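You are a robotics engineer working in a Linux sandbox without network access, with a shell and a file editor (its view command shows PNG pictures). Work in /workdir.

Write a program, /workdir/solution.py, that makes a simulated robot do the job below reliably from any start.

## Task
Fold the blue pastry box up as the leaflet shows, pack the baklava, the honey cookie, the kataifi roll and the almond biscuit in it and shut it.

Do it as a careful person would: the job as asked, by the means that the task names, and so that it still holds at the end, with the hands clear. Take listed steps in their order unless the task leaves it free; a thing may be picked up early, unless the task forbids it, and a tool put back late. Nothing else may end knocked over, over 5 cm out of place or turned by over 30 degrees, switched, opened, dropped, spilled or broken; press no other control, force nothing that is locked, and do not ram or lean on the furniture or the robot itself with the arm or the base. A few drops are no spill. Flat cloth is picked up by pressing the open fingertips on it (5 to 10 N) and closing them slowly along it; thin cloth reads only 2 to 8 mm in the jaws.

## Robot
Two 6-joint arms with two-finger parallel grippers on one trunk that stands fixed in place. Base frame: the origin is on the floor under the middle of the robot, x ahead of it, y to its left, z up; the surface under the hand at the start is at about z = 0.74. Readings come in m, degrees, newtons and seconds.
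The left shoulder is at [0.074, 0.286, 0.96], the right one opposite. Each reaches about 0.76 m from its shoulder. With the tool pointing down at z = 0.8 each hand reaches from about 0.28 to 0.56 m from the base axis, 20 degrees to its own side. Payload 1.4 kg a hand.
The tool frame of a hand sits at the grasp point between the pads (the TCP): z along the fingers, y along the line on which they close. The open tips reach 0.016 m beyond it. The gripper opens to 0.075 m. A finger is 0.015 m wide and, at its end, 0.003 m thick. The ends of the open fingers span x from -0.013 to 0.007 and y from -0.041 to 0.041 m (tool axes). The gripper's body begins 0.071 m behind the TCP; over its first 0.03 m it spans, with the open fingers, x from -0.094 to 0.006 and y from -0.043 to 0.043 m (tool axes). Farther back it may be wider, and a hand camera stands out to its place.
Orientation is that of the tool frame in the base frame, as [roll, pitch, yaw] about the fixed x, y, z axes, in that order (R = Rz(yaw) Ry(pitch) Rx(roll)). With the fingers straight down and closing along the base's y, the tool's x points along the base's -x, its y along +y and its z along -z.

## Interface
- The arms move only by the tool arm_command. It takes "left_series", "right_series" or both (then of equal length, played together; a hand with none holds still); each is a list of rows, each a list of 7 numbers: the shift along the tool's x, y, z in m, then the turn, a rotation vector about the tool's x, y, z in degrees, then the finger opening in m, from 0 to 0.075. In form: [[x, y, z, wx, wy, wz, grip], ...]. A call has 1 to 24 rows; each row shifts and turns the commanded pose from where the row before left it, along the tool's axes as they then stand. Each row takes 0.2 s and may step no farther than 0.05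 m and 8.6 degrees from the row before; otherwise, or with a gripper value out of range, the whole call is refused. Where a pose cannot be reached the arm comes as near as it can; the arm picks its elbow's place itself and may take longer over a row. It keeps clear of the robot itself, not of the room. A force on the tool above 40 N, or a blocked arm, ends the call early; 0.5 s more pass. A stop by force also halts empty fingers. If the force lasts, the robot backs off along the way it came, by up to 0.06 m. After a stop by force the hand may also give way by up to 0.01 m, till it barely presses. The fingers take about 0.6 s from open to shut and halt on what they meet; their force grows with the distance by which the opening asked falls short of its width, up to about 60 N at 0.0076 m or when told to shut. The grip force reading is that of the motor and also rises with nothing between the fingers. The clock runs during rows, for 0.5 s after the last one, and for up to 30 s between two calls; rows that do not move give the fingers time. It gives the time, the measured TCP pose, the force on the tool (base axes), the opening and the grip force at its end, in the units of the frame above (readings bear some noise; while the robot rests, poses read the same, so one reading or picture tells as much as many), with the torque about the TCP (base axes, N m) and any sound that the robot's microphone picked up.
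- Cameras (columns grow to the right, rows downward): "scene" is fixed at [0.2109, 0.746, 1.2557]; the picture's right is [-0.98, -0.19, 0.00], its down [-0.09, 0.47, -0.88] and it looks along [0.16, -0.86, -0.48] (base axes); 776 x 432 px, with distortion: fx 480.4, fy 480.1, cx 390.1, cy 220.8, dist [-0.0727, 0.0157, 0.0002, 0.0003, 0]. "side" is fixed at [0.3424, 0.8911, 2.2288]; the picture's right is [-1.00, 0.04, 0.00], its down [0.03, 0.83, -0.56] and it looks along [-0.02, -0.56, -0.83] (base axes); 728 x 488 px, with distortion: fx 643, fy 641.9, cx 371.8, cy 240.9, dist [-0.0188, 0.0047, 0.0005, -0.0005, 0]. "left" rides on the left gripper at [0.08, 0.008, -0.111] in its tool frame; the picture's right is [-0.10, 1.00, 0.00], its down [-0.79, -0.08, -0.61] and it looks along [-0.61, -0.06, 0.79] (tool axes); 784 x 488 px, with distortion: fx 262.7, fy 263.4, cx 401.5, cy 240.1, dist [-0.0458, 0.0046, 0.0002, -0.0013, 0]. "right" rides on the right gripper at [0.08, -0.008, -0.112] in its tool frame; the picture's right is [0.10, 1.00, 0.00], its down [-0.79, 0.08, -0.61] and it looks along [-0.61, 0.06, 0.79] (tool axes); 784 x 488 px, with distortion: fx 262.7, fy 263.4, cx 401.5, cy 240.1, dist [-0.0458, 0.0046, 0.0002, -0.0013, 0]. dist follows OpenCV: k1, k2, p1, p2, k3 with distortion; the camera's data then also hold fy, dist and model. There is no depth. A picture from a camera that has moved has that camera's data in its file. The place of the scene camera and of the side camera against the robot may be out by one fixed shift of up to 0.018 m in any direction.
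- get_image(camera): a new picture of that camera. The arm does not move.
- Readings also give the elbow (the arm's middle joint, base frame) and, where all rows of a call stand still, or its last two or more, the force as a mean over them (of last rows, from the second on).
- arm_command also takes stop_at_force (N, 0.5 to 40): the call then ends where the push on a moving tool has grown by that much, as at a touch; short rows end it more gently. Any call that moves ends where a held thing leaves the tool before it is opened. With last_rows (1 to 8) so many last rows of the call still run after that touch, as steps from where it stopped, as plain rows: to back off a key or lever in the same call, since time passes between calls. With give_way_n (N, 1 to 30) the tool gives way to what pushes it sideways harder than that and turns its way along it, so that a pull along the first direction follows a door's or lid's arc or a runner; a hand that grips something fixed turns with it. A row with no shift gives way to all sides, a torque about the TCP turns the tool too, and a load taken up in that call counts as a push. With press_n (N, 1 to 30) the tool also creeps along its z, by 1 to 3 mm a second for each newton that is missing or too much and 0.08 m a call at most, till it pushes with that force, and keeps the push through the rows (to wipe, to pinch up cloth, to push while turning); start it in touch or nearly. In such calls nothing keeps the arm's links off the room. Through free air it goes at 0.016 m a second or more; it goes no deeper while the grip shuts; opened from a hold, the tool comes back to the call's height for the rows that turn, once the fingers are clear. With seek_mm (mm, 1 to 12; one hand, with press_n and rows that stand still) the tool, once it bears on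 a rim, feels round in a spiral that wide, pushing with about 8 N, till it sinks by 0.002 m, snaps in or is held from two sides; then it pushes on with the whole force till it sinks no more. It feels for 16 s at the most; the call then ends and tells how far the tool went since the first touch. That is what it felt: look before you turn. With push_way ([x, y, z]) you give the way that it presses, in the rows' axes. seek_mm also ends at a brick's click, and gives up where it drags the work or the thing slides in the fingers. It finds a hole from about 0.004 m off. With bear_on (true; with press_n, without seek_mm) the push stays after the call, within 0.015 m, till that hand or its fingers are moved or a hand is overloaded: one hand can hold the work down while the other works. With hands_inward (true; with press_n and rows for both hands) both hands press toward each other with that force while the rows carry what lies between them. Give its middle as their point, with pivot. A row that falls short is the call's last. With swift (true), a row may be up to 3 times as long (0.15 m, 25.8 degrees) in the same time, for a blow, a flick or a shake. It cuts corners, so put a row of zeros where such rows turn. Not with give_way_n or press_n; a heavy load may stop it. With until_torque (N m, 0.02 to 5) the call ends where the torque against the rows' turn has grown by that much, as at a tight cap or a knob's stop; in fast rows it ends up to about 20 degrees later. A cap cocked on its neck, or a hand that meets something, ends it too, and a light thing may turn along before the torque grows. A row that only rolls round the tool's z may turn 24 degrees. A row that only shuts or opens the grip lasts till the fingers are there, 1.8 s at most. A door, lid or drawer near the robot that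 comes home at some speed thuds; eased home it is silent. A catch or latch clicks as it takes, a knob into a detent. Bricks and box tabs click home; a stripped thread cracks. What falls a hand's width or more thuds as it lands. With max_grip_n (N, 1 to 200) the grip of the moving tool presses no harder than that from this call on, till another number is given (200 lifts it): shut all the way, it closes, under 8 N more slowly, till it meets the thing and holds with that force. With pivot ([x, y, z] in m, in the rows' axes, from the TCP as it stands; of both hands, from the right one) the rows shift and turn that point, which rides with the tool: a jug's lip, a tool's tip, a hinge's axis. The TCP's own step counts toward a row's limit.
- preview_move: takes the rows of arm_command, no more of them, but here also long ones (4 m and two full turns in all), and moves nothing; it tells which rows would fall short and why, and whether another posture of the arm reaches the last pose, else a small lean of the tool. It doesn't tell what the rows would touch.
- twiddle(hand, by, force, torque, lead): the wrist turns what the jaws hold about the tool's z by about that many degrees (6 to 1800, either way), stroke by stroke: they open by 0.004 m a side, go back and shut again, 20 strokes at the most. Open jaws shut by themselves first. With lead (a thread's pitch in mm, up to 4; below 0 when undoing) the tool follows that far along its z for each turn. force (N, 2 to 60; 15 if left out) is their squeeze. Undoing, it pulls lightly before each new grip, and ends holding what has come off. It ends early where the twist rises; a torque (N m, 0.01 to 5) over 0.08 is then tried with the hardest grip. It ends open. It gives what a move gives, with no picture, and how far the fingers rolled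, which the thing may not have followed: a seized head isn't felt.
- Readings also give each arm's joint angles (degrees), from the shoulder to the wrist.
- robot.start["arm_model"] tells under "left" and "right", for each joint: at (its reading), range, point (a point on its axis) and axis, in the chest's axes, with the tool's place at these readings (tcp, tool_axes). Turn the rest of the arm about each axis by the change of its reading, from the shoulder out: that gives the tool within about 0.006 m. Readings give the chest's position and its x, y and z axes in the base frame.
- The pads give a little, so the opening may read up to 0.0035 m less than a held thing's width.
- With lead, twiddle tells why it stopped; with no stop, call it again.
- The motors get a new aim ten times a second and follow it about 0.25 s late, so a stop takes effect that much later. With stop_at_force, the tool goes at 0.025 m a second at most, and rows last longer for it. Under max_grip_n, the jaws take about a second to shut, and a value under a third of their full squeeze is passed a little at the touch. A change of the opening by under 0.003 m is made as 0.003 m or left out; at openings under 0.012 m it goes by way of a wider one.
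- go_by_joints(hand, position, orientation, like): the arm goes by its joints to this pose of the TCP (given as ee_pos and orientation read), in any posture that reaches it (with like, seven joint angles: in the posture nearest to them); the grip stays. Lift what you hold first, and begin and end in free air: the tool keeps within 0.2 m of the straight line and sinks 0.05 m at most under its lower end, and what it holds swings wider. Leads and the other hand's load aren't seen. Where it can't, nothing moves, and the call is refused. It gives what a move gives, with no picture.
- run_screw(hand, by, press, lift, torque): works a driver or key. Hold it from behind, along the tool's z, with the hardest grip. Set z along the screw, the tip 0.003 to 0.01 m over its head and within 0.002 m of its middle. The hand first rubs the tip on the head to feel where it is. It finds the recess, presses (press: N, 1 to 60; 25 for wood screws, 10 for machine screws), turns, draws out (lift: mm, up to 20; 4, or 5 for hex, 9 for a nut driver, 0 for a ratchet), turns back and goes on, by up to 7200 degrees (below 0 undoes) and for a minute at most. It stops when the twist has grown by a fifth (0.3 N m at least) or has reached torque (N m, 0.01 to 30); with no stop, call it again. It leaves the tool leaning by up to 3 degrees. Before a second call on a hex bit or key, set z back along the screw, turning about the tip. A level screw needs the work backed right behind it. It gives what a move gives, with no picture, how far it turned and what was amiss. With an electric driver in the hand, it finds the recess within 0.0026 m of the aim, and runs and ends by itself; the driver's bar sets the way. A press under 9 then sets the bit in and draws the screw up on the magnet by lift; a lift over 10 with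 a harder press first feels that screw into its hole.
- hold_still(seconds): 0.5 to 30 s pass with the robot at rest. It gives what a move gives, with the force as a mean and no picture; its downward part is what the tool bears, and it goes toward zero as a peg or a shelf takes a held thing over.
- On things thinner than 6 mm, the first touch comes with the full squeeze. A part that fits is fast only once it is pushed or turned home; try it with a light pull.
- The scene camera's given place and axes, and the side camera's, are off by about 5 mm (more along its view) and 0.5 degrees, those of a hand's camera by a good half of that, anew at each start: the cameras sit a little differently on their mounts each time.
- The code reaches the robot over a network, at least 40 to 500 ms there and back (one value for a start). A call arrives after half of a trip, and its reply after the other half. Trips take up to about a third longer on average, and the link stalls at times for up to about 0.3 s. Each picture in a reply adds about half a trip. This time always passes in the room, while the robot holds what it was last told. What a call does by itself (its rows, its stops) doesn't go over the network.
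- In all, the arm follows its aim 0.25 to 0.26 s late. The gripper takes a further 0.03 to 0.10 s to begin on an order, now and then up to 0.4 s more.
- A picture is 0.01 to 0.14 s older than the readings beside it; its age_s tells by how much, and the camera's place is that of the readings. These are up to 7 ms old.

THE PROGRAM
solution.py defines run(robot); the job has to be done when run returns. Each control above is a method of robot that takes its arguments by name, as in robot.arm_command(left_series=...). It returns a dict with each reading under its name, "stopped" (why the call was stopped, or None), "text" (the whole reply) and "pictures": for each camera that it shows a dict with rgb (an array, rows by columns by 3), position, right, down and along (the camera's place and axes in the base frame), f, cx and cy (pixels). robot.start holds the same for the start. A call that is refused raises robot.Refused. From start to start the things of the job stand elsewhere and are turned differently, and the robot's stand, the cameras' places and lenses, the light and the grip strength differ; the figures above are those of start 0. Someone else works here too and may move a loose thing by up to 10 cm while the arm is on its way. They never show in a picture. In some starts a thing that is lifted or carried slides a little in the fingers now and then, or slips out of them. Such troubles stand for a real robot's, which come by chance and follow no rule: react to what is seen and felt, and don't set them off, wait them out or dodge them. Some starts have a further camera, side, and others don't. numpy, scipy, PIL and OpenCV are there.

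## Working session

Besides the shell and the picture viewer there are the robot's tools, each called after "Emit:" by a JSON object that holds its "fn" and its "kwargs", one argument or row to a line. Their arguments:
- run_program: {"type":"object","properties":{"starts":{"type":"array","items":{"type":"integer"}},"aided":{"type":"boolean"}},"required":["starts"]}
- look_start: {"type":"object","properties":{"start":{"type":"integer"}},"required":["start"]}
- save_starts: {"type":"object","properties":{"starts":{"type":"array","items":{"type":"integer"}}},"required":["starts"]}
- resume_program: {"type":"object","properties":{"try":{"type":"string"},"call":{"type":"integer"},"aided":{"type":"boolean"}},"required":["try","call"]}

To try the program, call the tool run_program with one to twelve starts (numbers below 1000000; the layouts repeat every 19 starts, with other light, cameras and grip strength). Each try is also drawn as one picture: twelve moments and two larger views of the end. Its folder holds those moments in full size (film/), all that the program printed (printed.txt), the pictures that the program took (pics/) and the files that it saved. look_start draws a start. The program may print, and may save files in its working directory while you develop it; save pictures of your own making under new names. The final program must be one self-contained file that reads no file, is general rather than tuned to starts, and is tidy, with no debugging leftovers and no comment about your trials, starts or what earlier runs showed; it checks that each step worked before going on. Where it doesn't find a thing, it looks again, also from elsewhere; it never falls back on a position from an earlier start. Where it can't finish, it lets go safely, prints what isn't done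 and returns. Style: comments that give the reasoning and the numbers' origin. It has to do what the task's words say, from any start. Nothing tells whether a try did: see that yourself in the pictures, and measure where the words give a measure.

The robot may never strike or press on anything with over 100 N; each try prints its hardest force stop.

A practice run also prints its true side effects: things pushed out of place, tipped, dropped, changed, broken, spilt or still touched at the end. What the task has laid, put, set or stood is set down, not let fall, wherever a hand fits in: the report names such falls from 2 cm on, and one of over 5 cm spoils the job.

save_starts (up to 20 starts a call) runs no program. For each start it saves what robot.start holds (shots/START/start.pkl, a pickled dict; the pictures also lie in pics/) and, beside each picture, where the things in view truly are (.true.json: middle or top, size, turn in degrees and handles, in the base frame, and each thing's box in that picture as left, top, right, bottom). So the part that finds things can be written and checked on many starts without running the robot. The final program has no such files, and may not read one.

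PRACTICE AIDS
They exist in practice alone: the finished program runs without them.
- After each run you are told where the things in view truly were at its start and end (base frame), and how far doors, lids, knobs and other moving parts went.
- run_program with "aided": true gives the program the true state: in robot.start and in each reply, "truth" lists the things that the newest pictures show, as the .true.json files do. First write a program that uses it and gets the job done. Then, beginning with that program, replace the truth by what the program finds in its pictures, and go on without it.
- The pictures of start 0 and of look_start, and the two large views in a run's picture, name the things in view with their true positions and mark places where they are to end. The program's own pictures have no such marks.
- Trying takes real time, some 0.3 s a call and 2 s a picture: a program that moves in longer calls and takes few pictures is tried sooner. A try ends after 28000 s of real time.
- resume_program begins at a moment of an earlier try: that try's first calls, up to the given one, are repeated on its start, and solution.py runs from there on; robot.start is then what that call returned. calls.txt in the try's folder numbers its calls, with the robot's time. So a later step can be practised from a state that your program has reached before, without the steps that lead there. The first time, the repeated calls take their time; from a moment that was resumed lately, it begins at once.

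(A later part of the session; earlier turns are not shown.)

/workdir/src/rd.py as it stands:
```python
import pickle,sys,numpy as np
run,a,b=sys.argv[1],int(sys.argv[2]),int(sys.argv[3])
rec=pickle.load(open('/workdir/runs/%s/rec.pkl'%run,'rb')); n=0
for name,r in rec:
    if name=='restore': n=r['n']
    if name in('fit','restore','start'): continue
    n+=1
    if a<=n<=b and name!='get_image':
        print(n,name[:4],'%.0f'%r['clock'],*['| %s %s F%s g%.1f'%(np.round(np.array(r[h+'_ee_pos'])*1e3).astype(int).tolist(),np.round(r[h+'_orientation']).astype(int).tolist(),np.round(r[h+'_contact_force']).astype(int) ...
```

Emit:
{"fn": "run_program", "kwargs": {
  "starts": [30,31,32,33,34,35,36,43],
  "aided": true
}}

```text
start 30: the program ran to its end; ended at 940 s after 484 calls; force stops 1, the hardest at 40 N; side effects: none; picture: runs/094_start30/film.png
truly, at the start (base frame, m): blue pastry box middle [0.373, 0.066, 0.741], turned 63.0 degrees; baklava middle [0.43, 0.388, 0.759], turned -67.0 degrees; blue pastry box inside top [0.37, 0.067, 0.742], turned 63.0 degrees; honey cookie middle [0.502, 0.413, 0.759], turned -74.0 degrees; kataifi roll middle [0.336, -0.371, 0.759], turned -126.0 degrees; almond biscuit middle [0.401, -0.41, 0.759], turned -119.0 degrees; blue pastry box left inner wall middle [0.292, -0.095, 0.741], turned to 0.0 degrees (shut 90.0, open 0.0); blue pastry box back wall middle [0.303, 0.101, 0.741], turned to -0.0 degrees (shut 90.0, open 0.0); blue pastry box left wall top middle [0.304, -0.071, 0.741], turned to 0.0 degrees (shut 90.0, open 0.0); blue pastry box lid middle [0.234, 0.136, 0.741], turned to -0.0 degrees (shut 90.0, open 0.0); blue pastry box left outer wall middle [0.316, -0.047, 0.741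], turned to 0.0 degrees (shut 90.0, open 0.0); blue pastry box right back ear middle [0.359, 0.209, 0.741], turned to 0.0 degrees (shut 90.0, open 0.0); blue pastry box right lid wing middle [0.282, 0.236, 0.741], turned to 0.0 degrees (shut 90.0, open 0.0); blue pastry box left back ear middle [0.25, -0.008, 0.741], turned to 0.0 degrees (shut 90.0, open 0.0); blue pastry box left front ear middle [0.387, -0.078, 0.741], turned to -0.0 degrees (shut 90.0, open 0.0); blue pastry box tuck flap middle [0.168, 0.17, 0.741], turned to -0.0 degrees (shut 90.0, open 0.0)
truly, at the end (base frame, m): blue pastry box middle [0.376, -0.024, 0.741], turned -93.0 degrees; baklava middle [0.401, -0.007, 0.756], turned 175.0 degrees; honey cookie middle [0.37, 0.037, 0.756], turned 177.0 degrees; almond biscuit middle [0.356, -0.088, 0.756], turned 178.0 degrees; blue pastry box right wall top middle [0.371, -0.122, 0.791], turned to 88.3 degrees (shut 90.0, open 0.0); blue pastry box left wall top middle [0.38, 0.075, 0.791], turned to 90.8 degrees (shut 90.0, open 0.0); blue pastry box left front ear middle [0.35, 0.076, 0.765], turned to 89.5 degrees (shut 90.0, open 0.0); blue pastry box right front ear middle [0.34, -0.121, 0.765], turned to 89.5 degrees (shut 90.0, open 0.0); blue pastry box left outer wall middle [0.381, 0.077, 0.766], turned to 89.5 degrees (shut 90.0, open 0.0); blue pastry box right outer wall middle [0.371, -0.125, 0.766], turned to 89.5 degrees (shut 90.0, open 0.0); blue pastry box right lid wing middle [0.37, -0.114, 0.771], turned to 96.2 degrees (shut 90.0, open 0.0); blue pastry box left lid wing middle [0.379, 0.066, 0.771], turned to 99.0 degrees (shut 90.0, open 0.0); blue pastry box right inner wall middle [0.371, -0.119, 0.767], turned to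 90.8 degrees (shut 90.0, open 0.0); blue pastry box left inner wall middle [0.38, 0.073, 0.766], turned to 89.4 degrees (shut 90.0, open 0.0); blue pastry box right back ear middle [0.401, -0.124, 0.764], turned to 89.5 degrees (shut 90.0, open 0.0); blue pastry box left back ear middle [0.41, 0.073, 0.764], turned to 89.6 degrees (shut 90.0, open 0.0)
truly, parts that move: blue pastry box left inner wall turns from 90 (shut) to 0 (open) degrees: 0 at the start, 0 to 107.2 on the way, 89.4 at the end; blue pastry box back wall turns from 90 (shut) to 0 (open) degrees: -0 at the start, -0.1 to 91.5 on the way, 91.3 at the end; blue pastry box left wall top turns from 90 (shut) to 0 (open) degrees: 0 at the start, 0 to 103 on the way, 90.8 at the end; blue pastry box lid turns from 90 (shut) to 0 (open) degrees: -0 at the start, -54.8 to 91 on the way, 91 at the end; blue pastry box left outer wall turns from 90 (shut) to 0 (open) degrees: 0 at the start, -0.1 to 90.5 on the way, 89.5 at the end; blue pastry box right back ear turns from 90 (shut) to 0 (open) degrees: 0 at the start, 0 to 172 on the way, 89.5 at the end; blue pastry box right lid wing turns from 90 (shut) to 0 (open) degrees: 0 at the start, -1.5 to 172 on the way, 96.2 at the end; blue pastry box left back ear turns from 90 (shut) to 0 (open) degrees: 0 at the start, -1.5 to 172 on the way, 89.6 at the end

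start 31: the program ran to its end; ended at 701 s after 451 calls; force stops 0; side effects: none; picture: runs/094_start31/film.png
truly, at the start (base frame, m): blue pastry box middle [0.355, -0.088, 0.741], turned 73.0 degrees; baklava middle [0.412, 0.285, 0.759], turned -98.0 degrees; blue pastry box inside top [0.351, -0.086, 0.742], turned 73.0 degrees; honey cookie middle [0.486, 0.27, 0.759], turned -105.0 degrees; kataifi roll middle [0.513, -0.38, 0.759], turned -133.0 degrees; almond biscuit middle [0.572, -0.427, 0.759], turned -126.0 degrees; blue pastry box left outer wall middle [0.319, -0.208, 0.741], turned to 0.0 degrees (shut 90.0, open 0.0); blue pastry box left wall top middle [0.311, -0.234, 0.741], turned to 0.0 degrees (shut 90.0, open 0.0); blue pastry box right back ear middle [0.317, 0.051, 0.741], turned to 0.0 degrees (shut 90.0, open 0.0); blue pastry box left inner wall middle [0.303, -0.26, 0.741], turned to 0.0 degrees (shut 90.0, open 0.0); blue pastry box left front ear middle [0.394, -0.226, 0.741], turned to -0.0 degrees (shut 90.0, open 0.0); blue pastry box right wall top middle [0.399, 0.059, 0.741], turned to -0.0 degrees (shut 90.0, open 0.0); blue pastry box right inner wall middle [0.407, 0.085, 0.741], turned to 0.0 degrees (shut 90.0, open 0.0); blue pastry box right outer wall middle [0.392, 0.033, 0.741], turned to -0.0 degrees (shut 90.0, open 0.0); blue pastry box left back ear middle [0.246, -0.182, 0.741], turned to 0.0 degrees (shut 90.0, open 0.0); blue pastry box right lid wing middle [0.236, 0.064, 0.741], turned to 0.0 degrees (shut 90.0, open 0.0)
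truly, at the end (base frame, m): blue pastry box middle [0.412, -0.005, 0.741], turned -90.0 degrees; baklava middle [0.427, 0.015, 0.756], turned 180.0 degrees; blue pastry box inside top [0.416, -0.005, 0.742], turned -90.0 degrees; honey cookie middle [0.395, 0.059, 0.756], turned 179.0 degrees; almond biscuit middle [0.392, -0.069, 0.756], turned -180.0 degrees; blue pastry box left wall top middle [0.413, 0.094, 0.791], turned to 88.9 degrees (shut 90.0, open 0.0); blue pastry box right wall top middle [0.412, -0.104, 0.791], turned to 89.9 degrees (shut 90.0, open 0.0); blue pastry box left front ear middle [0.382, 0.094, 0.765], turned to 89.5 degrees (shut 90.0, open 0.0); blue pastry box left outer wall middle [0.413, 0.096, 0.766], turned to 89.5 degrees (shut 90.0, open 0.0); blue pastry box right front ear middle [0.381, -0.103, 0.765], turned to 89.5 degrees (shut 90.0, open 0.0); blue pastry box left lid wing middle [0.411, 0.085, 0.771], turned to 97.6 degrees (shut 90.0, open 0.0); blue pastry box left inner wall middle [0.413, 0.091, 0.767], turned to 90.7 degrees (shut 90.0, open 0.0); blue pastry box right outer wall middle [0.412, -0.106, 0.766], turned to 89.5 degrees (shut 90.0, open 0.0); blue pastry box right lid wing middle [0.411, -0.095, 0.771], turned to 98.2 degrees (shut 90.0, open 0.0); blue pastry box right inner wall middle [0.412, -0.101, 0.767], turned to 89.3 degrees (shut 90.0, open 0.0); blue pastry box left back ear middle [0.442, 0.094, 0.764], turned to 89.5 degrees (shut 90.0, open 0.0)
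truly, parts that move: blue pastry box left outer wall turns from 90 (shut) to 0 (open) degrees: 0 at the start, 0 to 90.5 on the way, 89.5 at the end; blue pastry box left wall top turns from 90 (shut) to 0 (open) degrees: 0 at the start, -0.2 to 100.9 on the way, 88.9 at the end; blue pastry box right back ear turns from 90 (shut) to 0 (open) degrees: 0 at the start, 0 to 172 on the way, 89.5 at the end; blue pastry box left inner wall turns from 90 (shut) to 0 (open) degrees: 0 at the start, 0 to 107.6 on the way, 90.7 at the end; blue pastry box left front ear turns from 90 (shut) to 0 (open) degrees: -0 at the start, -27.9 to 172 on the way, 89.5 at the end; blue pastry box right wall top turns from 90 (shut) to 0 (open) degrees: -0 at the start, -0.3 to 101.2 on the way, 89.9 at the end; blue pastry box right inner wall turns from 90 (shut) to 0 (open) degrees: 0 at the start, 0 to 107.5 on the way, 89.3 at the end; blue pastry box right outer wall turns from 90 (shut) to 0 (open) degrees: -0 at the start, -0.1 to 90.6 on the way, 89.5 at the end

start 32: the program ran to its end; ended at 17 s after 15 calls; force stops 0; side effects: none; picture: runs/094_start32/film.png
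truly, at the start (base frame, m): blue pastry box middle [0.529, -0.063, 0.741], turned 99.0 degrees; baklava middle [0.492, 0.413, 0.759], turned -150.0 degrees; blue pastry box inside top [0.525, -0.063, 0.742], turned 99.0 degrees; honey cookie middle [0.525, 0.345, 0.759], turned -157.0 degrees; kataifi roll middle [0.299, -0.358, 0.759], turned -106.0 degrees; almond biscuit middle [0.374, -0.373, 0.759], turned -99.0 degrees; blue pastry box left lid wing middle [0.39, -0.196, 0.741], turned to 0.0 degrees (shut 90.0, open 0.0); blue pastry box right lid wing middle [0.356, 0.023, 0.741], turned to 0.0 degrees (shut 90.0, open 0.0); blue pastry box tuck flap middle [0.301, -0.098, 0.741], turned to -0.0 degrees (shut 90.0, open 0.0); blue pastry box lid middle [0.375, -0.086, 0.741], turned to -0.0 degrees (shut 90.0, open 0.0); blue pastry box left back ear middle [0.472, -0.194, 0.741], turned to 0.0 degrees (shut 90.0, open 0.0); blue pastry box right back ear middle [0.434, 0.046, 0.741], turned to 0.0 degrees (shut 90.0, open 0.0); oblong sweet dish middle [0.336, -0.366, 0.745], turned -101.0 degrees; blue pastry box back wall middle [0.451, -0.075, 0.741], turned to -0.0 degrees (shut 90.0, open 0.0); blue pastry box right inner wall middle [0.501, 0.115, 0.741], turned to 0.0 degrees (shut 90.0, open 0.0); blue pastry box right wall top middle [0.505, 0.089, 0.741], turned to 0.0 degrees (shut 90.0, open 0.0)
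truly, at the end (base frame, m): blue pastry box middle [0.529, -0.063, 0.741], turned 99.0 degrees; baklava middle [0.492, 0.413, 0.759], turned -150.0 degrees; blue pastry box inside top [0.525, -0.063, 0.742], turned 99.0 degrees; honey cookie middle [0.525, 0.345, 0.759], turned -157.0 degrees; kataifi roll middle [0.299, -0.358, 0.759], turned -106.0 degrees; almond biscuit middle [0.374, -0.373, 0.759], turned -99.0 degrees; blue pastry box left lid wing middle [0.39, -0.196, 0.741], turned to 0.0 degrees (shut 90.0, open 0.0); blue pastry box left back ear middle [0.472, -0.194, 0.741], turned to 0.0 degrees (shut 90.0, open 0.0); blue pastry box tuck flap middle [0.301, -0.098, 0.741], turned to -0.0 degrees (shut 90.0, open 0.0); oblong sweet dish middle [0.336, -0.366, 0.745], turned -101.0 degrees; blue pastry box lid middle [0.375, -0.086, 0.741], turned to -0.0 degrees (shut 90.0, open 0.0); blue pastry box back wall middle [0.451, -0.075, 0.741], turned to -0.0 degrees (shut 90.0, open 0.0); blue pastry box right inner wall middle [0.501, 0.115, 0.741], turned to 0.0 degrees (shut 90.0, open 0.0); blue pastry box right back ear middle [0.434, 0.046, 0.741], turned to 0.0 degrees (shut 90.0, open 0.0); blue pastry box right lid wing middle [0.356, 0.023, 0.741], turned to 0.0 degrees (shut 90.0, open 0.0); blue pastry box left outer wall middle [0.548, -0.187, 0.741], turned to 0.0 degrees (shut 90.0, open 0.0)
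truly, parts that move: blue pastry box left lid wing turns from 90 (shut) to 0 (open) degrees: 0 at the start, 0 to 0 on the way, 0 at the end; blue pastry box right lid wing turns from 90 (shut) to 0 (open) degrees: 0 at the start, 0 to 0 on the way, 0 at the end; blue pastry box tuck flap turns from 90 (shut) to 0 (open) degrees: -0 at the start, -0 to -0 on the way, -0 at the end; blue pastry box lid turns from 90 (shut) to 0 (open) degrees: -0 at the start, -0 to -0 on the way, -0 at the end; blue pastry box left back ear turns from 90 (shut) to 0 (open) degrees: 0 at the start, 0 to 0 on the way, 0 at the end; blue pastry box right back ear turns from 90 (shut) to 0 (open) degrees: 0 at the start, 0 to 0 on the way, 0 at the end; blue pastry box back wall turns from 90 (shut) to 0 (open) degrees: -0 at the start, -0 to -0 on the way, -0 at the end; blue pastry box right inner wall turns from 90 (shut) to 0 (open) degrees: 0 at the start, 0 to 0 on the way, 0 at the end

start 33: the program ran to its end; ended at 650 s after 433 calls; force stops 0; side effects: none; picture: runs/094_start33/film.png
truly, at the start (base frame, m): blue pastry box middle [0.413, -0.104, 0.741], turned -69.0 degrees; baklava middle [0.424, 0.279, 0.759], turned -76.0 degrees; blue pastry box inside top [0.417, -0.103, 0.742], turned -69.0 degrees; honey cookie middle [0.499, 0.293, 0.759], turned -83.0 degrees; kataifi roll middle [0.409, -0.474, 0.759], turned -52.0 degrees; almond biscuit middle [0.465, -0.422, 0.759], turned -45.0 degrees; brass thumb nut middle [0.32, 0.535, 0.752], turned -90.0 degrees; hopper lid middle [0.49, 0.505, 0.754], turned 0.0 degrees; brass thumb nut middle [0.32, 0.6, 0.752], turned -90.0 degrees; blue pastry box front wall middle [0.34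, -0.132, 0.741], turned to 0.0 degrees (shut 90.0, open 0.0); blue pastry box right front ear middle [0.385, -0.245, 0.741], turned to -0.0 degrees (shut 90.0, open 0.0); white batter hopper middle [0.515, 0.59, 0.768], turned 0.0 degrees; oblong sweet dish middle [0.462, 0.286, 0.745], turned -80.0 degrees; blue pastry box left front ear middle [0.298, -0.018, 0.741], turned to -0.0 degrees (shut 90.0, open 0.0); blue pastry box right outer wall middle [0.458, -0.222, 0.741], turned to 0.0 degrees (shut 90.0, open 0.0); blue pastry box right wall top middle [0.468, -0.247, 0.741], turned to 0.0 degrees (shut 90.0, open 0.0)
truly, at the end (base frame, m): blue pastry box middle [0.406, -0.017, 0.741], turned -88.0 degrees; baklava middle [0.421, 0.003, 0.756], turned 0.0 degrees; blue pastry box inside top [0.41, -0.017, 0.742], turned -88.0 degrees; honey cookie middle [0.39, 0.045, 0.756], turned -179.0 degrees; kataifi roll middle [0.425, -0.038, 0.756], turned 2.0 degrees; almond biscuit middle [0.399, -0.08, 0.756], turned 2.0 degrees; blue pastry box left wall top middle [0.403, 0.082, 0.791], turned to 89.1 degrees (shut 90.0, open 0.0); blue pastry box right wall top middle [0.41, -0.115, 0.791], turned to 89.1 degrees (shut 90.0, open 0.0); blue pastry box left outer wall middle [0.403, 0.084, 0.766], turned to 89.5 degrees (shut 90.0, open 0.0); blue pastry box left front ear middle [0.373, 0.081, 0.765], turned to 89.7 degrees (shut 90.0, open 0.0); blue pastry box right front ear middle [0.379, -0.116, 0.765], turned to 89.5 degrees (shut 90.0, open 0.0); blue pastry box left lid wing middle [0.402, 0.073, 0.771], turned to 97.7 degrees (shut 90.0, open 0.0); blue pastry box left inner wall middle [0.404, 0.079, 0.767], turned to 90.2 degrees (shut 90.0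, open 0.0); blue pastry box right outer wall middle [0.41, -0.118, 0.766], turned to 89.5 degrees (shut 90.0, open 0.0); blue pastry box right lid wing middle [0.408, -0.107, 0.771], turned to 96.3 degrees (shut 90.0, open 0.0); blue pastry box right inner wall middle [0.409, -0.113, 0.767], turned to 90.2 degrees (shut 90.0, open 0.0)
truly, parts that move: blue pastry box front wall turns from 90 (shut) to 0 (open) degrees: 0 at the start, 0 to 151.9 on the way, 89 at the end; blue pastry box right front ear turns from 90 (shut) to 0 (open) degrees: -0 at the start, -36 to 172 on the way, 89.5 at the end; blue pastry box left front ear turns from 90 (shut) to 0 (open) degrees: -0 at the start, -36 to 172 on the way, 89.7 at the end; blue pastry box right outer wall turns from 90 (shut) to 0 (open) degrees: 0 at the start, 0 to 90.5 on the way, 89.5 at the end; blue pastry box right wall top turns from 90 (shut) to 0 (open) degrees: 0 at the start, 0 to 102.6 on the way, 89.1 at the end; blue pastry box left inner wall turns from 90 (shut) to 0 (open) degrees: 0 at the start, 0 to 105.8 on the way, 90.2 at the end; blue pastry box left wall top turns from 90 (shut) to 0 (open) degrees: 0 at the start, 0 to 103 on the way, 89.1 at the end; blue pastry box left outer wall turns from 90 (shut) to 0 (open) degrees: 0 at the start, 0 to 90.5 on the way, 89.5 at the end

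start 34: the program ran to its end; ended at 693 s after 432 calls; force stops 1, the hardest at 40 N; side effects: none; picture: runs/094_start34/film.png
truly, at the start (base frame, m): blue pastry box middle [0.432, 0.101, 0.741], turned -78.0 degrees; baklava middle [0.458, 0.452, 0.759], turned 138.0 degrees; blue pastry box inside top [0.436, 0.102, 0.742], turned -78.0 degrees; honey cookie middle [0.403, 0.399, 0.759], turned 131.0 degrees; kataifi roll middle [0.512, -0.27, 0.759], turned -85.0 degrees; almond biscuit middle [0.587, -0.256, 0.759], turned -78.0 degrees; blue pastry box left front ear middle [0.332, 0.204, 0.741], turned to -0.0 degrees (shut 90.0, open 0.0); blue pastry box left inner wall middle [0.394, 0.277, 0.741], turned to 0.0 degrees (shut 90.0, open 0.0); blue pastry box left wall top middle [0.4, 0.251, 0.741], turned to 0.0 degrees (shut 90.0, open 0.0); blue pastry box left outer wall middle [0.406, 0.224, 0.741], turned to 0.0 degrees (shut 90.0, open 0.0); blue pastry box left back ear middle [0.482, 0.236, 0.741], turned to 0.0 degrees (shut 90.0, open 0.0); blue pastry box front wall middle [0.356, 0.084, 0.741], turned to 0.0 degrees (shut 90.0, open 0.0); oblong sweet dish middle [0.431, 0.425, 0.745], turned 134.0 degrees; oblong sweet dish middle [0.549, -0.263, 0.745], turned -80.0 degrees; blue pastry box back wall middle [0.509, 0.118, 0.741], turned to -0.0 degrees (shut 90.0, open 0.0); blue pastry box left lid wing middle [0.563, 0.243, 0.741], turned to 0.0 degrees (shut 90.0, open 0.0)
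truly, at the end (base frame, m): blue pastry box middle [0.404, 0.014, 0.741], turned -84.0 degrees; baklava middle [0.424, 0.041, 0.756], turned -175.0 degrees; honey cookie middle [0.384, 0.077, 0.756], turned -174.0 degrees; kataifi roll middle [0.415, -0.002, 0.756], turned -174.0 degrees; blue pastry box left wall top middle [0.395, 0.112, 0.791], turned to 89.4 degrees (shut 90.0, open 0.0); blue pastry box right wall top middle [0.414, -0.084, 0.791], turned to 90.1 degrees (shut 90.0, open 0.0); blue pastry box left outer wall middle [0.395, 0.115, 0.766], turned to 89.5 degrees (shut 90.0, open 0.0); blue pastry box left front ear middle [0.364, 0.109, 0.765], turned to 89.5 degrees (shut 90.0, open 0.0); blue pastry box left lid wing middle [0.394, 0.104, 0.771], turned to 96.1 degrees (shut 90.0, open 0.0); blue pastry box left inner wall middle [0.395, 0.11, 0.767], turned to 89.9 degrees (shut 90.0, open 0.0); blue pastry box right outer wall middle [0.414, -0.086, 0.766], turned to 89.5 degrees (shut 90.0, open 0.0); blue pastry box right lid wing middle [0.412, -0.075, 0.771], turned to 98.7 degrees (shut 90.0, open 0.0); blue pastry box right inner wall middle [0.414, -0.081, 0.766], turned to 89.1 degrees (shut 90.0, open 0.0); blue pastry box left back ear middle [0.425, 0.115, 0.764], turned to 89.5 degrees (shut 90.0, open 0.0); blue pastry box right back ear middle [0.444, -0.081, 0.764], turned to 89.5 degrees (shut 90.0, open 0.0); blue pastry box lid middle [0.404, 0.014, 0.789], turned to 90.8 degrees (shut 90.0, open 0.0)
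truly, parts that move: blue pastry box left front ear turns from 90 (shut) to 0 (open) degrees: -0 at the start, -37.1 to 172 on the way, 89.5 at the end; blue pastry box left inner wall turns from 90 (shut) to 0 (open) degrees: 0 at the start, 0 to 108.7 on the way, 89.9 at the end; blue pastry box left wall top turns from 90 (shut) to 0 (open) degrees: 0 at the start, 0 to 103 on the way, 89.4 at the end; blue pastry box left outer wall turns from 90 (shut) to 0 (open) degrees: 0 at the start, 0 to 90.6 on the way, 89.5 at the end; blue pastry box left back ear turns from 90 (shut) to 0 (open) degrees: 0 at the start, 0 to 172 on the way, 89.5 at the end; blue pastry box front wall turns from 90 (shut) to 0 (open) degrees: 0 at the start, 0 to 152.2 on the way, 89.1 at the end; blue pastry box back wall turns from 90 (shut) to 0 (open) degrees: -0 at the start, -0 to 91.5 on the way, 91.4 at the end; blue pastry box left lid wing turns from 90 (shut) to 0 (open) degrees: 0 at the start, 0 to 168.8 on the way, 96.1 at the end

start 35: the program ran to its end; ended at 738 s after 402 calls; force stops 0; side effects: none; picture: runs/094_start35/film.png
truly, at the start (base frame, m): blue pastry box middle [0.383, 0.016, 0.741], turned -63.0 degrees; baklava middle [0.623, 0.359, 0.759], turned -174.0 degrees; blue pastry box inside top [0.387, 0.018, 0.742], turned -63.0 degrees; honey cookie middle [0.626, 0.283, 0.759], turned 179.0 degrees; kataifi roll middle [0.491, -0.395, 0.759], turned -9.0 degrees; almond biscuit middle [0.496, -0.319, 0.759], turned -2.0 degrees; brass thumb nut middle [0.32, 0.585, 0.752], turned -90.0 degrees; brass thumb nut middle [0.32, 0.65, 0.752], turned -90.0 degrees; hopper lid middle [0.49, 0.555, 0.754], turned 0.0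 degrees; oblong sweet dish middle [0.493, -0.357, 0.745], turned -4.0 degrees; blue pastry box left inner wall middle [0.302, 0.177, 0.741], turned to 0.0 degrees (shut 90.0, open 0.0); white batter hopper middle [0.515, 0.64, 0.768], turned 0.0 degrees; blue pastry box left wall top middle [0.314, 0.153, 0.741], turned to 0.0 degrees (shut 90.0, open 0.0); blue pastry box left back ear middle [0.397, 0.159, 0.741], turned to 0.0 degrees (shut 90.0, open 0.0); blue pastry box left outer wall middle [0.327, 0.129, 0.741], turned to 0.0 degrees (shut 90.0, open 0.0); blue pastry box left lid wing middle [0.475, 0.186, 0.741], turned to 0.0 degrees (shut 90.0, open 0.0)
truly, at the end (base frame, m): blue pastry box middle [0.405, -0.008, 0.741], turned -86.0 degrees; baklava middle [0.415, 0.014, 0.756], turned -177.0 degrees; blue pastry box inside top [0.409, -0.007, 0.742], turned -86.0 degrees; honey cookie middle [0.387, 0.056, 0.756], turned -176.0 degrees; kataifi roll middle [0.423, -0.027, 0.756], turned 5.0 degrees; almond biscuit middle [0.396, -0.073, 0.756], turned 4.0 degrees; blue pastry box left wall top middle [0.397, 0.091, 0.791], turned to 90.2 degrees (shut 90.0, open 0.0); blue pastry box right wall top middle [0.412, -0.106, 0.791], turned to 90.8 degrees (shut 90.0, open 0.0); blue pastry box left outer wall middle [0.397, 0.093, 0.766], turned to 89.5 degrees (shut 90.0, open 0.0); blue pastry box right front ear middle [0.381, -0.108, 0.765], turned to 89.5 degrees (shut 90.0, open 0.0); blue pastry box left front ear middle [0.367, 0.088, 0.765], turned to 89.7 degrees (shut 90.0, open 0.0); blue pastry box left lid wing middle [0.397, 0.082, 0.771], turned to 98.1 degrees (shut 90.0, open 0.0); blue pastry box left inner wall middle [0.398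, 0.088, 0.766], turned to 89.0 degrees (shut 90.0, open 0.0); blue pastry box right outer wall middle [0.412, -0.108, 0.766], turned to 89.5 degrees (shut 90.0, open 0.0); blue pastry box right lid wing middle [0.41, -0.097, 0.771], turned to 97.7 degrees (shut 90.0, open 0.0); blue pastry box right inner wall middle [0.412, -0.103, 0.766], turned to 88.4 degrees (shut 90.0, open 0.0)
truly, parts that move: blue pastry box left inner wall turns from 90 (shut) to 0 (open) degrees: 0 at the start, 0 to 105.2 on the way, 89 at the end; blue pastry box left wall top turns from 90 (shut) to 0 (open) degrees: 0 at the start, 0 to 102 on the way, 90.2 at the end; blue pastry box left back ear turns from 90 (shut) to 0 (open) degrees: 0 at the start, 0 to 172 on the way, 89.7 at the end; blue pastry box left outer wall turns from 90 (shut) to 0 (open) degrees: 0 at the start, 0 to 90.5 on the way, 89.5 at the end; blue pastry box left lid wing turns from 90 (shut) to 0 (open) degrees: 0 at the start, 0 to 172 on the way, 98.1 at the end; blue pastry box right front ear turns from 90 (shut) to 0 (open) degrees: -0 at the start, -34.8 to 172 on the way, 89.5 at the end; blue pastry box left front ear turns from 90 (shut) to 0 (open) degrees: -0 at the start, -34.8 to 172 on the way, 89.7 at the end; blue pastry box right outer wall turns from 90 (shut) to 0 (open) degrees: 0 at the start, -0.1 to 90.6 on the way, 89.5 at the end

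start 36: the program ran to its end; ended at 37 s after 23 calls; force stops 2, the hardest at 40 N; side effects: none; picture: runs/094_start36/film.png
truly, at the start (base frame, m): blue pastry box middle [0.398, -0.048, 0.741], turned -125.0 degrees; baklava middle [0.638, 0.276, 0.759], turned 122.0 degrees; blue pastry box inside top [0.401, -0.05, 0.742], turned -125.0 degrees; honey cookie middle [0.571, 0.241, 0.759], turned 115.0 degrees; kataifi roll middle [0.498, -0.395, 0.759], turned -65.0 degrees; almond biscuit middle [0.564, -0.357, 0.759], turned -58.0 degrees; brass thumb nut middle [0.32, 0.485, 0.752], turned -90.0 degrees; blue pastry box right outer wall middle [0.325, -0.15, 0.741], turned to 0.0 degrees (shut 90.0, open 0.0); blue pastry box right wall top middle [0.309, -0.173, 0.741], turned to 0.0 degrees (shut 90.0, open 0.0); brass thumb nut middle [0.32, 0.55, 0.752], turned -90.0 degrees; blue pastry box right inner wall middle [0.293, -0.195, 0.741], turned to 0.0 degrees (shut 90.0, open 0.0); blue pastry box right front ear middle [0.265, -0.102, 0.741], turned to -0.0 degrees (shut 90.0, open 0.0); blue pastry box right back ear middle [0.39, -0.191, 0.741], turned to 0.0 degrees (shut 90.0, open 0.0); blue pastry box front wall middle [0.334, -0.002, 0.741], turned to 0.0 degrees (shut 90.0, open 0.0); blue pastry box back wall middle [0.462, -0.093, 0.741], turned to -0.0 degrees (shut 90.0, open 0.0); blue pastry box right lid wing middle [0.462, -0.23, 0.741], turned to 0.0 degrees (shut 90.0, open 0.0)
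truly, at the end (base frame, m): blue pastry box middle [0.396, 0.004, 0.741], turned -96.0 degrees; baklava middle [0.638, 0.276, 0.759], turned 122.0 degrees; blue pastry box inside top [0.4, 0.004, 0.742], turned -96.0 degrees; honey cookie middle [0.571, 0.241, 0.759], turned 115.0 degrees; kataifi roll middle [0.498, -0.395, 0.759], turned -65.0 degrees; almond biscuit middle [0.564, -0.357, 0.759], turned -58.0 degrees; blue pastry box right lid wing middle [0.542, -0.122, 0.741], turned to 0.5 degrees (shut 90.0, open 0.0); blue pastry box lid middle [0.551, -0.011, 0.741], turned to -0.0 degrees (shut 90.0, open 0.0); blue pastry box left inner wall middle [0.414, 0.183, 0.741], turned to 0.1 degrees (shut 90.0, open 0.0); blue pastry box left wall top middle [0.411, 0.157, 0.741], turned to -0.1 degrees (shut 90.0, open 0.0); blue pastry box left outer wall middle [0.409, 0.129, 0.741], turned to -0.0 degrees (shut 90.0, open 0.0); blue pastry box right back ear middle [0.461, -0.125, 0.741], turned to 0.4 degrees (shut 90.0, open 0.0); blue pastry box tuck flap middle [0.625, -0.019, 0.741], turned to 0.3 degrees (shut 90.0, open 0.0); blue pastry box left front ear middle [0.332, 0.133, 0.741], turned to 0.1 degrees (shut 90.0, open 0.0); blue pastry box back wall middle [0.474, -0.004, 0.741], turned to -0.0 degrees (shut 90.0, open 0.0); blue pastry box left back ear middle [0.485, 0.117, 0.741], turned to 0.0 degrees (shut 90.0, open 0.0)
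truly, parts that move: blue pastry box right outer wall turns from 90 (shut) to 0 (open) degrees: 0 at the start, 0 to 0 on the way, 0 at the end; blue pastry box right wall top turns from 90 (shut) to 0 (open) degrees: 0 at the start, 0 to 0 on the way, 0 at the end; blue pastry box right inner wall turns from 90 (shut) to 0 (open) degrees: 0 at the start, 0 to 0 on the way, 0 at the end; blue pastry box right front ear turns from 90 (shut) to 0 (open) degrees: -0 at the start, -0 to -0 on the way, -0 at the end; blue pastry box right back ear turns from 90 (shut) to 0 (open) degrees: 0 at the start, 0 to 0.4 on the way, 0.4 at the end; blue pastry box front wall turns from 90 (shut) to 0 (open) degrees: 0 at the start, 0 to 0 on the way, 0 at the end; blue pastry box back wall turns from 90 (shut) to 0 (open) degrees: -0 at the start, -0.1 to -0 on the way, -0 at the end; blue pastry box right lid wing turns from 90 (shut) to 0 (open) degrees: 0 at the start, 0 to 0.5 on the way, 0.5 at the end

start 43: the program ran to its end; ended at 752 s after 427 calls; force stops 0; side effects: none; picture: runs/094_start43/film.png
truly, at the start (base frame, m): blue pastry box middle [0.398, -0.066, 0.741], turned -73.0 degrees; baklava middle [0.565, 0.388, 0.759], turned -102.0 degrees; blue pastry box inside top [0.402, -0.064, 0.742], turned -73.0 degrees; honey cookie middle [0.638, 0.367, 0.759], turned -109.0 degrees; kataifi roll middle [0.514, -0.342, 0.759], turned 120.0 degrees; almond biscuit middle [0.452, -0.386, 0.759], turned 127.0 degrees; blue pastry box right front ear middle [0.359, -0.204, 0.741], turned to -0.0 degrees (shut 90.0, open 0.0); blue pastry box right outer wall middle [0.434, -0.186, 0.741], turned to 0.0 degrees (shut 90.0,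 open 0.0); blue pastry box right wall top middle [0.442, -0.212, 0.741], turned to 0.0 degrees (shut 90.0, open 0.0); blue pastry box right inner wall middle [0.449, -0.238, 0.741], turned to 0.0 degrees (shut 90.0, open 0.0); blue pastry box front wall middle [0.323, -0.088, 0.741], turned to 0.0 degrees (shut 90.0, open 0.0); blue pastry box right back ear middle [0.506, -0.16, 0.741], turned to 0.0 degrees (shut 90.0, open 0.0); brass thumb nut middle [0.32, 0.585, 0.752], turned -90.0 degrees; blue pastry box back wall middle [0.473, -0.043, 0.741], turned to -0.0 degrees (shut 90.0, open 0.0); oblong sweet dish middle [0.483, -0.364, 0.745], turned 125.0 degrees; brass thumb nut middle [0.32, 0.65, 0.752], turned -90.0 degrees
truly, at the end (base frame, m): blue pastry box middle [0.419, 0.0, 0.741], turned -90.0 degrees; baklava middle [0.438, 0.024, 0.756], turned -180.0 degrees; blue pastry box inside top [0.423, 0.0, 0.742], turned -90.0 degrees; honey cookie middle [0.403, 0.065, 0.756], turned -178.0 degrees; kataifi roll middle [0.435, -0.02, 0.756], turned 174.0 degrees; almond biscuit middle [0.4, -0.064, 0.756], turned -179.0 degrees; blue pastry box left wall top middle [0.418, 0.099, 0.791], turned to 88.0 degrees (shut 90.0, open 0.0); blue pastry box right wall top middle [0.419, -0.099, 0.791], turned to 89.6 degrees (shut 90.0, open 0.0); blue pastry box left front ear middle [0.388, 0.099, 0.765], turned to 89.5 degrees (shut 90.0, open 0.0); blue pastry box left outer wall middle [0.418, 0.101, 0.766], turned to 89.5 degrees (shut 90.0, open 0.0); blue pastry box left lid wing middle [0.417, 0.09, 0.771], turned to 96.9 degrees (shut 90.0, open 0.0); blue pastry box right front ear middle [0.388, -0.099, 0.765], turned to 89.5 degrees (shut 90.0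, open 0.0); blue pastry box left inner wall middle [0.418, 0.096, 0.767], turned to 91.3 degrees (shut 90.0, open 0.0); blue pastry box right outer wall middle [0.419, -0.101, 0.766], turned to 89.5 degrees (shut 90.0, open 0.0); blue pastry box right lid wing middle [0.417, -0.09, 0.771], turned to 98.7 degrees (shut 90.0, open 0.0); blue pastry box right inner wall middle [0.419, -0.096, 0.767], turned to 89.6 degrees (shut 90.0, open 0.0)
truly, parts that move: blue pastry box right front ear turns from 90 (shut) to 0 (open) degrees: -0 at the start, -27.7 to 172 on the way, 89.5 at the end; blue pastry box right outer wall turns from 90 (shut) to 0 (open) degrees: 0 at the start, 0 to 90.5 on the way, 89.5 at the end; blue pastry box right wall top turns from 90 (shut) to 0 (open) degrees: 0 at the start, -0.2 to 102 on the way, 89.6 at the end; blue pastry box right inner wall turns from 90 (shut) to 0 (open) degrees: 0 at the start, 0 to 107.6 on the way, 89.6 at the end; blue pastry box front wall turns from 90 (shut) to 0 (open) degrees: 0 at the start, 0 to 149.9 on the way, 89.1 at the end; blue pastry box right back ear turns from 90 (shut) to 0 (open) degrees: 0 at the start, 0 to 172 on the way, 89.5 at the end; blue pastry box back wall turns from 90 (shut) to 0 (open) degrees: -0 at the start, -0 to 91.5 on the way, 91.4 at the end; blue pastry box left inner wall turns from 90 (shut) to 0 (open) degrees: 0 at the start, 0 to 100.1 on the way, 91.3 at the end
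```

```bash
cd /workdir/src; for s in 30 31 33 34 35 43; do echo == $s; grep -E "STOP|Trouble|Error|thud|crack|NOFIT|find3" ../runs/094_start$s/log.txt | cut -c1-130 | head -12; done; echo; cat ../runs/094_start32/log.txt | cut -c1-200;  cat ../runs/094_start36/log.txt | cut -c1-200; python3 rd.py 094_start36 15 23
```

```text
== 30
  STOP 31 stopped in row 9 (right hand): the force on the tool passed its limit at 40 N (the readings are from after the
 find3 421 kat [-1, 1] 0 c0.78 | alm [1, 1] -7 c0.49
== 31
 NOFIT4 42 m602/63 at [350, -30] 45.0 err [15, 5] -13.8  
 NOFIT4 42 m606/64 at [350, -30] 45.0 err [15, 5] -13.8  
 NOFIT4 42 m603/64 at [350, -30] 45.0 err [15, 5] -13.8  
 NOFIT4 42 m287/73 at [350, -30] 45.0 err [15, 5] -13.8  
  STOP 244 stopped in row 1 (right hand): the held thing left the tool; the commanded pose is now the measured one
== 33
  STOP 351 stopped in row 1 (right hand): the held thing left the tool; the commanded pose is now the measured one
Trouble: a move was stopped
 find3 368 kat [1, 0] 0 c0.73 | alm [0, 2] -5 c0.50
== 34
  STOP 18 stopped in row 8 (right hand): the force on the tool passed its limit at 40 N (the readings are from after the
== 35
== 43
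 find3 341 hon [0, 2] -2 c0.75

 cal 10 [528, -62, 741] -171.0 ([-1, 1, 1], np.float64(0.2))
 find5 15 kat [0, 1] 2 c0.75 | alm [1, 2] -5 c0.47 | ?[227, -338] 84 c0.16 | ?[608, -218] 160 c0.15
 find5 15 hon [-1, -1] -2 c0.76 | bak [3, 1] 0 c0.73 | ?[476, 486] -167 c0.14 | ?[352, 578] -178 c0.12
 listed alm [375, -370] hon [522, 345] bak [492, 415] kat [300, -356]
  ~~~~~~~~~^^^^^^^^^
  File "solution.py", line 1143, in drag
    self.move(*[above(first, height) for first in firsts for height in (0.1, 0.03, 0.008)])
    ~~~~~~~~~^^^^^^^^^^^^^^^^^^^^^^^^^^^^^^^^^^^^^^^^^^^^^^^^^^^^^^^^^^^^^^^^^^^^^^^^^^^^^^
  File "solution.py", line 973, in move
    self.rig.move(*ways, **options)
    ~~~~~~~~~~~~~^^^^^^^^^^^^^^^^^^
  File "solution.py", line 356, in move
    raise Trouble('the %s arm cannot reach' % arm.name)
<run_path>.Trouble: the left arm cannot reach

 cal 10 [390, -53, 739] -36.4 ([-8, -5, -1], np.float64(-0.9))
 find5 15 kat [1, 2] 2 c0.73 | alm [2, 1] 0 c0.39 | ?[483, -285] -140 c0.17 | ?[268, -248] 98 c0.09
 find5 15 hon [-1, 0] 3 c0.73 | bak [5, 0] 5 c0.67 | ?[491, 637] -177 c0.19 | ?[613, 639] -159 c0.18
 listed alm [553, -363] hon [566, 233] bak [640, 267] kat [485, -400]
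  STOP 18 stopped in row 7 (left hand): the force on the tool passed its limit at 40 N (the readings are from after the 
 slid 7 to [390, 0] 0.0 goal [390, 0, 0]
  STOP 23 stopped in row 1 (right hand): the force on the tool passed its limit at 40 N (the readings are from after the
.py", line 1034, in inspect
    views = self.views(poses, middle)
  File "solution.py", line 980, in views
    self.move(*[hand.over_table(*pose, middle) for hand in self.hands.values()])
    ~~~~~~~~~^^^^^^^^^^^^^^^^^^^^^^^^^^^^^^^^^^^^^^^^^^^^^^^^^^^^^^^^^^^^^^^^^^^
  File "solution.py", line 973, in move
    self.rig.move(*ways, **options)
    ~~~~~~~~~~~~~^^^^^^^^^^^^^^^^^^
  File "solution.py", line 369, in move
    raise Trouble('a move was stopped')
<run_path>.Trouble: a move was stopped

16 arm_ 25 | [482, -209, 791] [-176, 14, -87] F[1, 0, 0] g0.0 | [498, 89, 795] [-180, 11, 94] F[1, 0, 2] g0.0
17 arm_ 26 | [482, -210, 769] [-176, 14, -87] F[1, 1, 1] g0.0 | [499, 90, 773] [-180, 11, 94] F[0, 0, 1] g0.0
18 arm_ 28 | [491, -197, 761] [-177, 13, -88] F[5, 1, 1] g0.0 | [483, 106, 760] [-179, 11, 94] F[-3, 1, 2] g0.0
19 arm_ 32 | [579, -68, 783] [-172, 16, -86] F[-5, -6, 14] g0.0 | [388, 177, 757] [-178, 11, 95] F[5, 0, 9] g0.1
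20 arm_ 33 | [546, -72, 746] [-176, 16, -87] F[5, -1, 5] g0.0 | [377, 181, 758] [-175, 10, 95] F[5, 0, 8] g0.1
21 arm_ 34 | [572, -61, 772] [-173, 17, -86] F[-6, -5, 11] g0.0 | [378, 181, 757] [-173, 9, 96] F[0, 1, 12] g0.1
22 arm_ 36 | [565, -71, 848] [-173, 17, -86] F[-27, -11, -7] g0.0 | [395, 178, 856] [-179, 11, 95] F[-1, 0, -2] g0.0
23 arm_ 37 | [555, -75, 833] [-176, 16, -87] F[3, 1, 1] g0.0 | [396, 178, 859] [-179, 11, 95] F[1, -1, 0] g19.0
```

View /workdir/runs/094_start36/film.png

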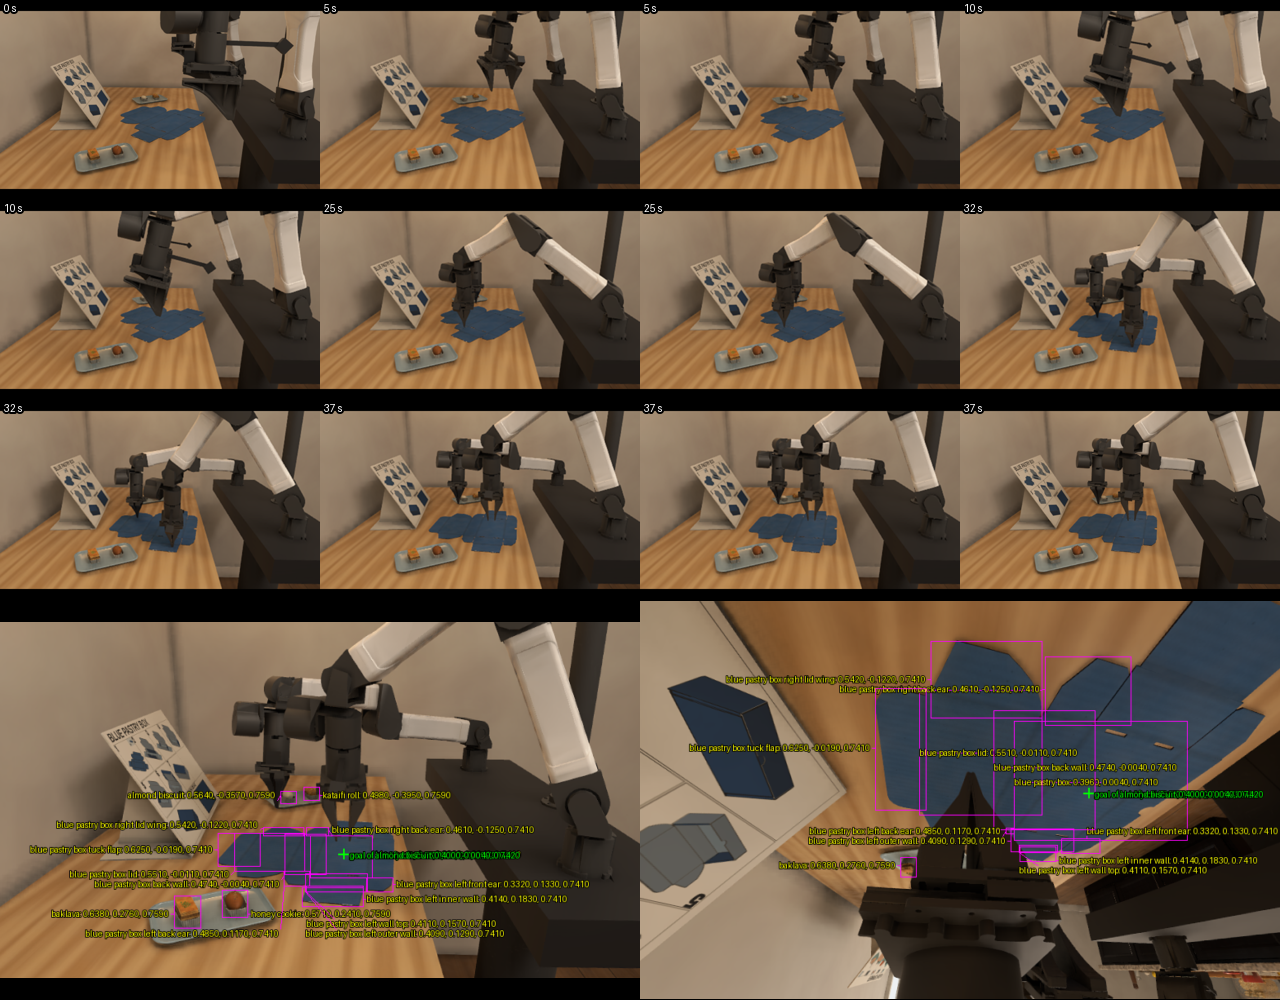

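```bash
cd /workdir/src && cat t22.py; python3 rd.py 094_start33 343 353; grep -B3 -A3 "find3 421" ../runs/094_start30/log.txt | cut -c1-150; python3 rd.py 094_start30 28 36;  python3 rd.py 094_start34 16 22
```

```text
exec(open('/workdir/src/off.py').read())
class Fake:
    Refused=ValueError; start=pickle.load(open('/workdir/shots/18/start.pkl','rb'))
def show(b,goal):
    W=[]; b.move=lambda *w,**k:(W.append(w),Bench.move(b,*w,**k))
    r=b.table.route(b.carton,np.array(goal)); c0=b.carton.copy(); t=time.time(); b.slide(r)
    print('  ',len(r),I(c0.pose()*[1e3,1e3,1]),I(b.carton.pose()*[1e3,1e3,1]),[(w.arm.name[0],I((w.point-c0.place)@c0.axes,1e3),I(np.degrees(np.arcsin(-w.turn[0,2])))) for w in W[0][2::3]],round(time.time()-t,1)); return len(r)
for run,ck,goal in (('090_start4','1',(0.33,0,40)),('090_start4','2',(0.34,-0.05,5)),('090_start0','1',(0.35,-0.01,35)),('090_start0','5',(0.39,-0.06,0)),('090_start4','13',(0.39,0.02,0))):
    b=restore(Fake,Packer,run,ck); b.rig.script=[]
    if ck=='13': b.carton.place[0]=0.29
    print(run,ck); show(b,goal)
for s in (0,1,2,4,6,7,11,12,13,5):
    b=restore(Fake,Packer,'090_start18','0'); b.rig.script=[]; b.table.room[:]=1
    t=[t for t in json.load(open(glob.glob('/workdir/shots/%d/pics/*scene.true.json'%s)[0])) if t['name']=='blue pastry box'][0] if 0 else None
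    f=glob.glob('/workdir/shots/%d/**/*scene*.true.json'%s,recursive=True)[0]; j=json.load(open(f)); j=j if isinstance(j,list) else j.get('things',j)
    t=[t for t in j if t['name']=='blue pastry box'][0]; b.carton.place[:2]=t['centre'][:2]; b.carton.yaw=wrap(t['yaw']+90); print('start',s)
    for k in range(5):
        show(b,(0.39 if s not in(0,1,4) else 0.29,0,0))
        if abs(b.carton.yaw)<3 and abs(b.carton.place[1])<0.01: break
343 arm_ 532 | [392, -210, 874] [180, 24, -180] F[3, 0, 0] g55.8 | [370, 167, 937] [-179, 9, 180] F[2, 0, 0] g75.0
344 arm_ 536 | [409, -467, 804] [-179, 27, 125] F[1, 0, 1] g55.8 | [370, 167, 937] [-179, 9, 180] F[1, 0, 0] g75.0
346 arm_ 537 | [404, -468, 764] [-179, 27, 125] F[1, -1, 0] g55.8 | [370, 167, 938] [-179, 9, 180] F[2, -1, 0] g75.0
347 arm_ 538 | [403, -468, 762] [-179, 27, 125] F[1, 1, 1] g40.9 | [370, 167, 938] [-179, 9, 180] F[1, 0, -1] g75.0
348 hold 539 | [403, -468, 762] [-179, 27, 125] F[0, 0, 0] g27.4 | [369, 167, 938] [-179, 9, 180] F[2, 0, 1] g75.0
349 hold 540 | [403, -468, 762] [-179, 27, 125] F[0, 1, 1] g27.3 | [369, 167, 938] [-179, 9, 180] F[2, 0, -1] g75.0
350 arm_ 542 | [404, -467, 802] [-179, 27, 125] F[1, -1, -1] g25.6 | [369, 167, 938] [-179, 9, 180] F[1, 0, 0] g75.0
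351 arm_ 543 | [406, -466, 805] [-179, 27, 125] F[-1, -1, 0] g0.4 | [369, 167, 938] [-179, 9, 180] F[1, 0, 0] g75.0
352 arm_ 545 | [405, -465, 833] [-179, 27, 125] F[-2, 0, -1] g36.4 | [370, 167, 937] [-179, 9, 180] F[0, -1, 0] g75.0
353 arm_ 546 | [405, -465, 833] [-179, 27, 125] F[0, 0, -2] g36.4 | [370, 168, 937] [-179, 9, 180] F[-2, 0, -1] g75.0
# pack the kataifi roll
 plan [323, -368] yaw 58 tool 58 pitch 28 gap 56 haz 0.00
 find1 414 kat [25, -13] -10 c0.22 | kat [3, 3] -9 c0.18
 find3 421 kat [-1, 1] 0 c0.78 | alm [1, 1] -7 c0.49
 plan [324, -370] yaw 55 tool 55 pitch 28 gap 56 haz 0.00
 find1 424 kat [3, 3] -9 c0.19
 find1 433 kat [-3, 3] -1 c0.87
29 arm_ 57 | [496, -61, 773] [-178, 14, -92] F[1, 0, 1] g0.0 | [247, 108, 764] [-156, 14, 92] F[0, 1, 1] g0.0
30 arm_ 61 | [432, -188, 758] [-180, 11, -93] F[2, 4, 8] g0.0 | [358, 101, 757] [-159, 15, 90] F[-5, 2, 10] g0.0
31 arm_ 64 | [376, -216, 758] [-179, 13, -92] F[2, 2, 0] g0.0 | [382, 89, 759] [-156, 14, 92] F[1, -1, 1] g0.0
32 arm_ 66 | [352, -218, 756] [-178, 14, -92] F[7, -2, 7] g0.0 | [418, 74, 757] [-160, 15, 89] F[-6, -3, 9] g0.0
33 arm_ 67 | [345, -217, 756] [-178, 14, -92] F[8, -1, 8] g0.0 | [418, 77, 758] [-164, 17, 88] F[2, -5, 9] g0.0
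34 arm_ 68 | [343, -218, 757] [-178, 14, -92] F[6, 0, 7] g0.0 | [417, 77, 758] [-166, 18, 87] F[3, -5, 10] g0.0
35 arm_ 71 | [348, -220, 857] [-179, 12, -92] F[0, -1, -2] g0.0 | [404, 81, 857] [-158, 15, 91] F[-1, 1, -2] g0.0
36 arm_ 73 | [359, -297, 937] [-178, 10, -123] F[0, 0, -1] g74.7 | [362, 115, 935] [180, 14, 121] F[4, -3, 2] g74.5
16 arm_ 24 | [470, -60, 793] [-179, 13, -88] F[0, 0, 1] g0.0 | [486, 221, 793] [178, 12, 87] F[-1, 0, 1] g0.0
17 arm_ 25 | [470, -60, 770] [-179, 13, -88] F[-1, -1, 0] g0.0 | [487, 220, 772] [178, 12, 87] F[3, 0, 0] g0.0
18 arm_ 27 | [442, -74, 760] [180, 12, -89] F[-5, -2, 0] g0.0 | [491, 204, 760] [178, 12, 87] F[4, -1, 1] g0.0
19 arm_ 31 | [389, -174, 758] [180, 10, -89] F[0, 3, 9] g0.0 | [465, 99, 759] [179, 15, 88] F[-4, 5, 7] g0.0
20 arm_ 32 | [389, -174, 757] [178, 10, -89] F[-2, 2, 11] g0.0 | [466, 100, 759] [180, 15, 87] F[-4, 5, 8] g0.0
21 arm_ 33 | [389, -174, 757] [178, 10, -89] F[-2, 2, 12] g0.0 | [467, 101, 758] [-179, 16, 88] F[-6, 4, 10] g0.0
22 arm_ 36 | [393, -168, 855] [-180, 12, -88] F[-1, 1, -2] g0.0 | [468, 108, 859] [179, 13, 88] F[-2, 0, -1] g0.0
```

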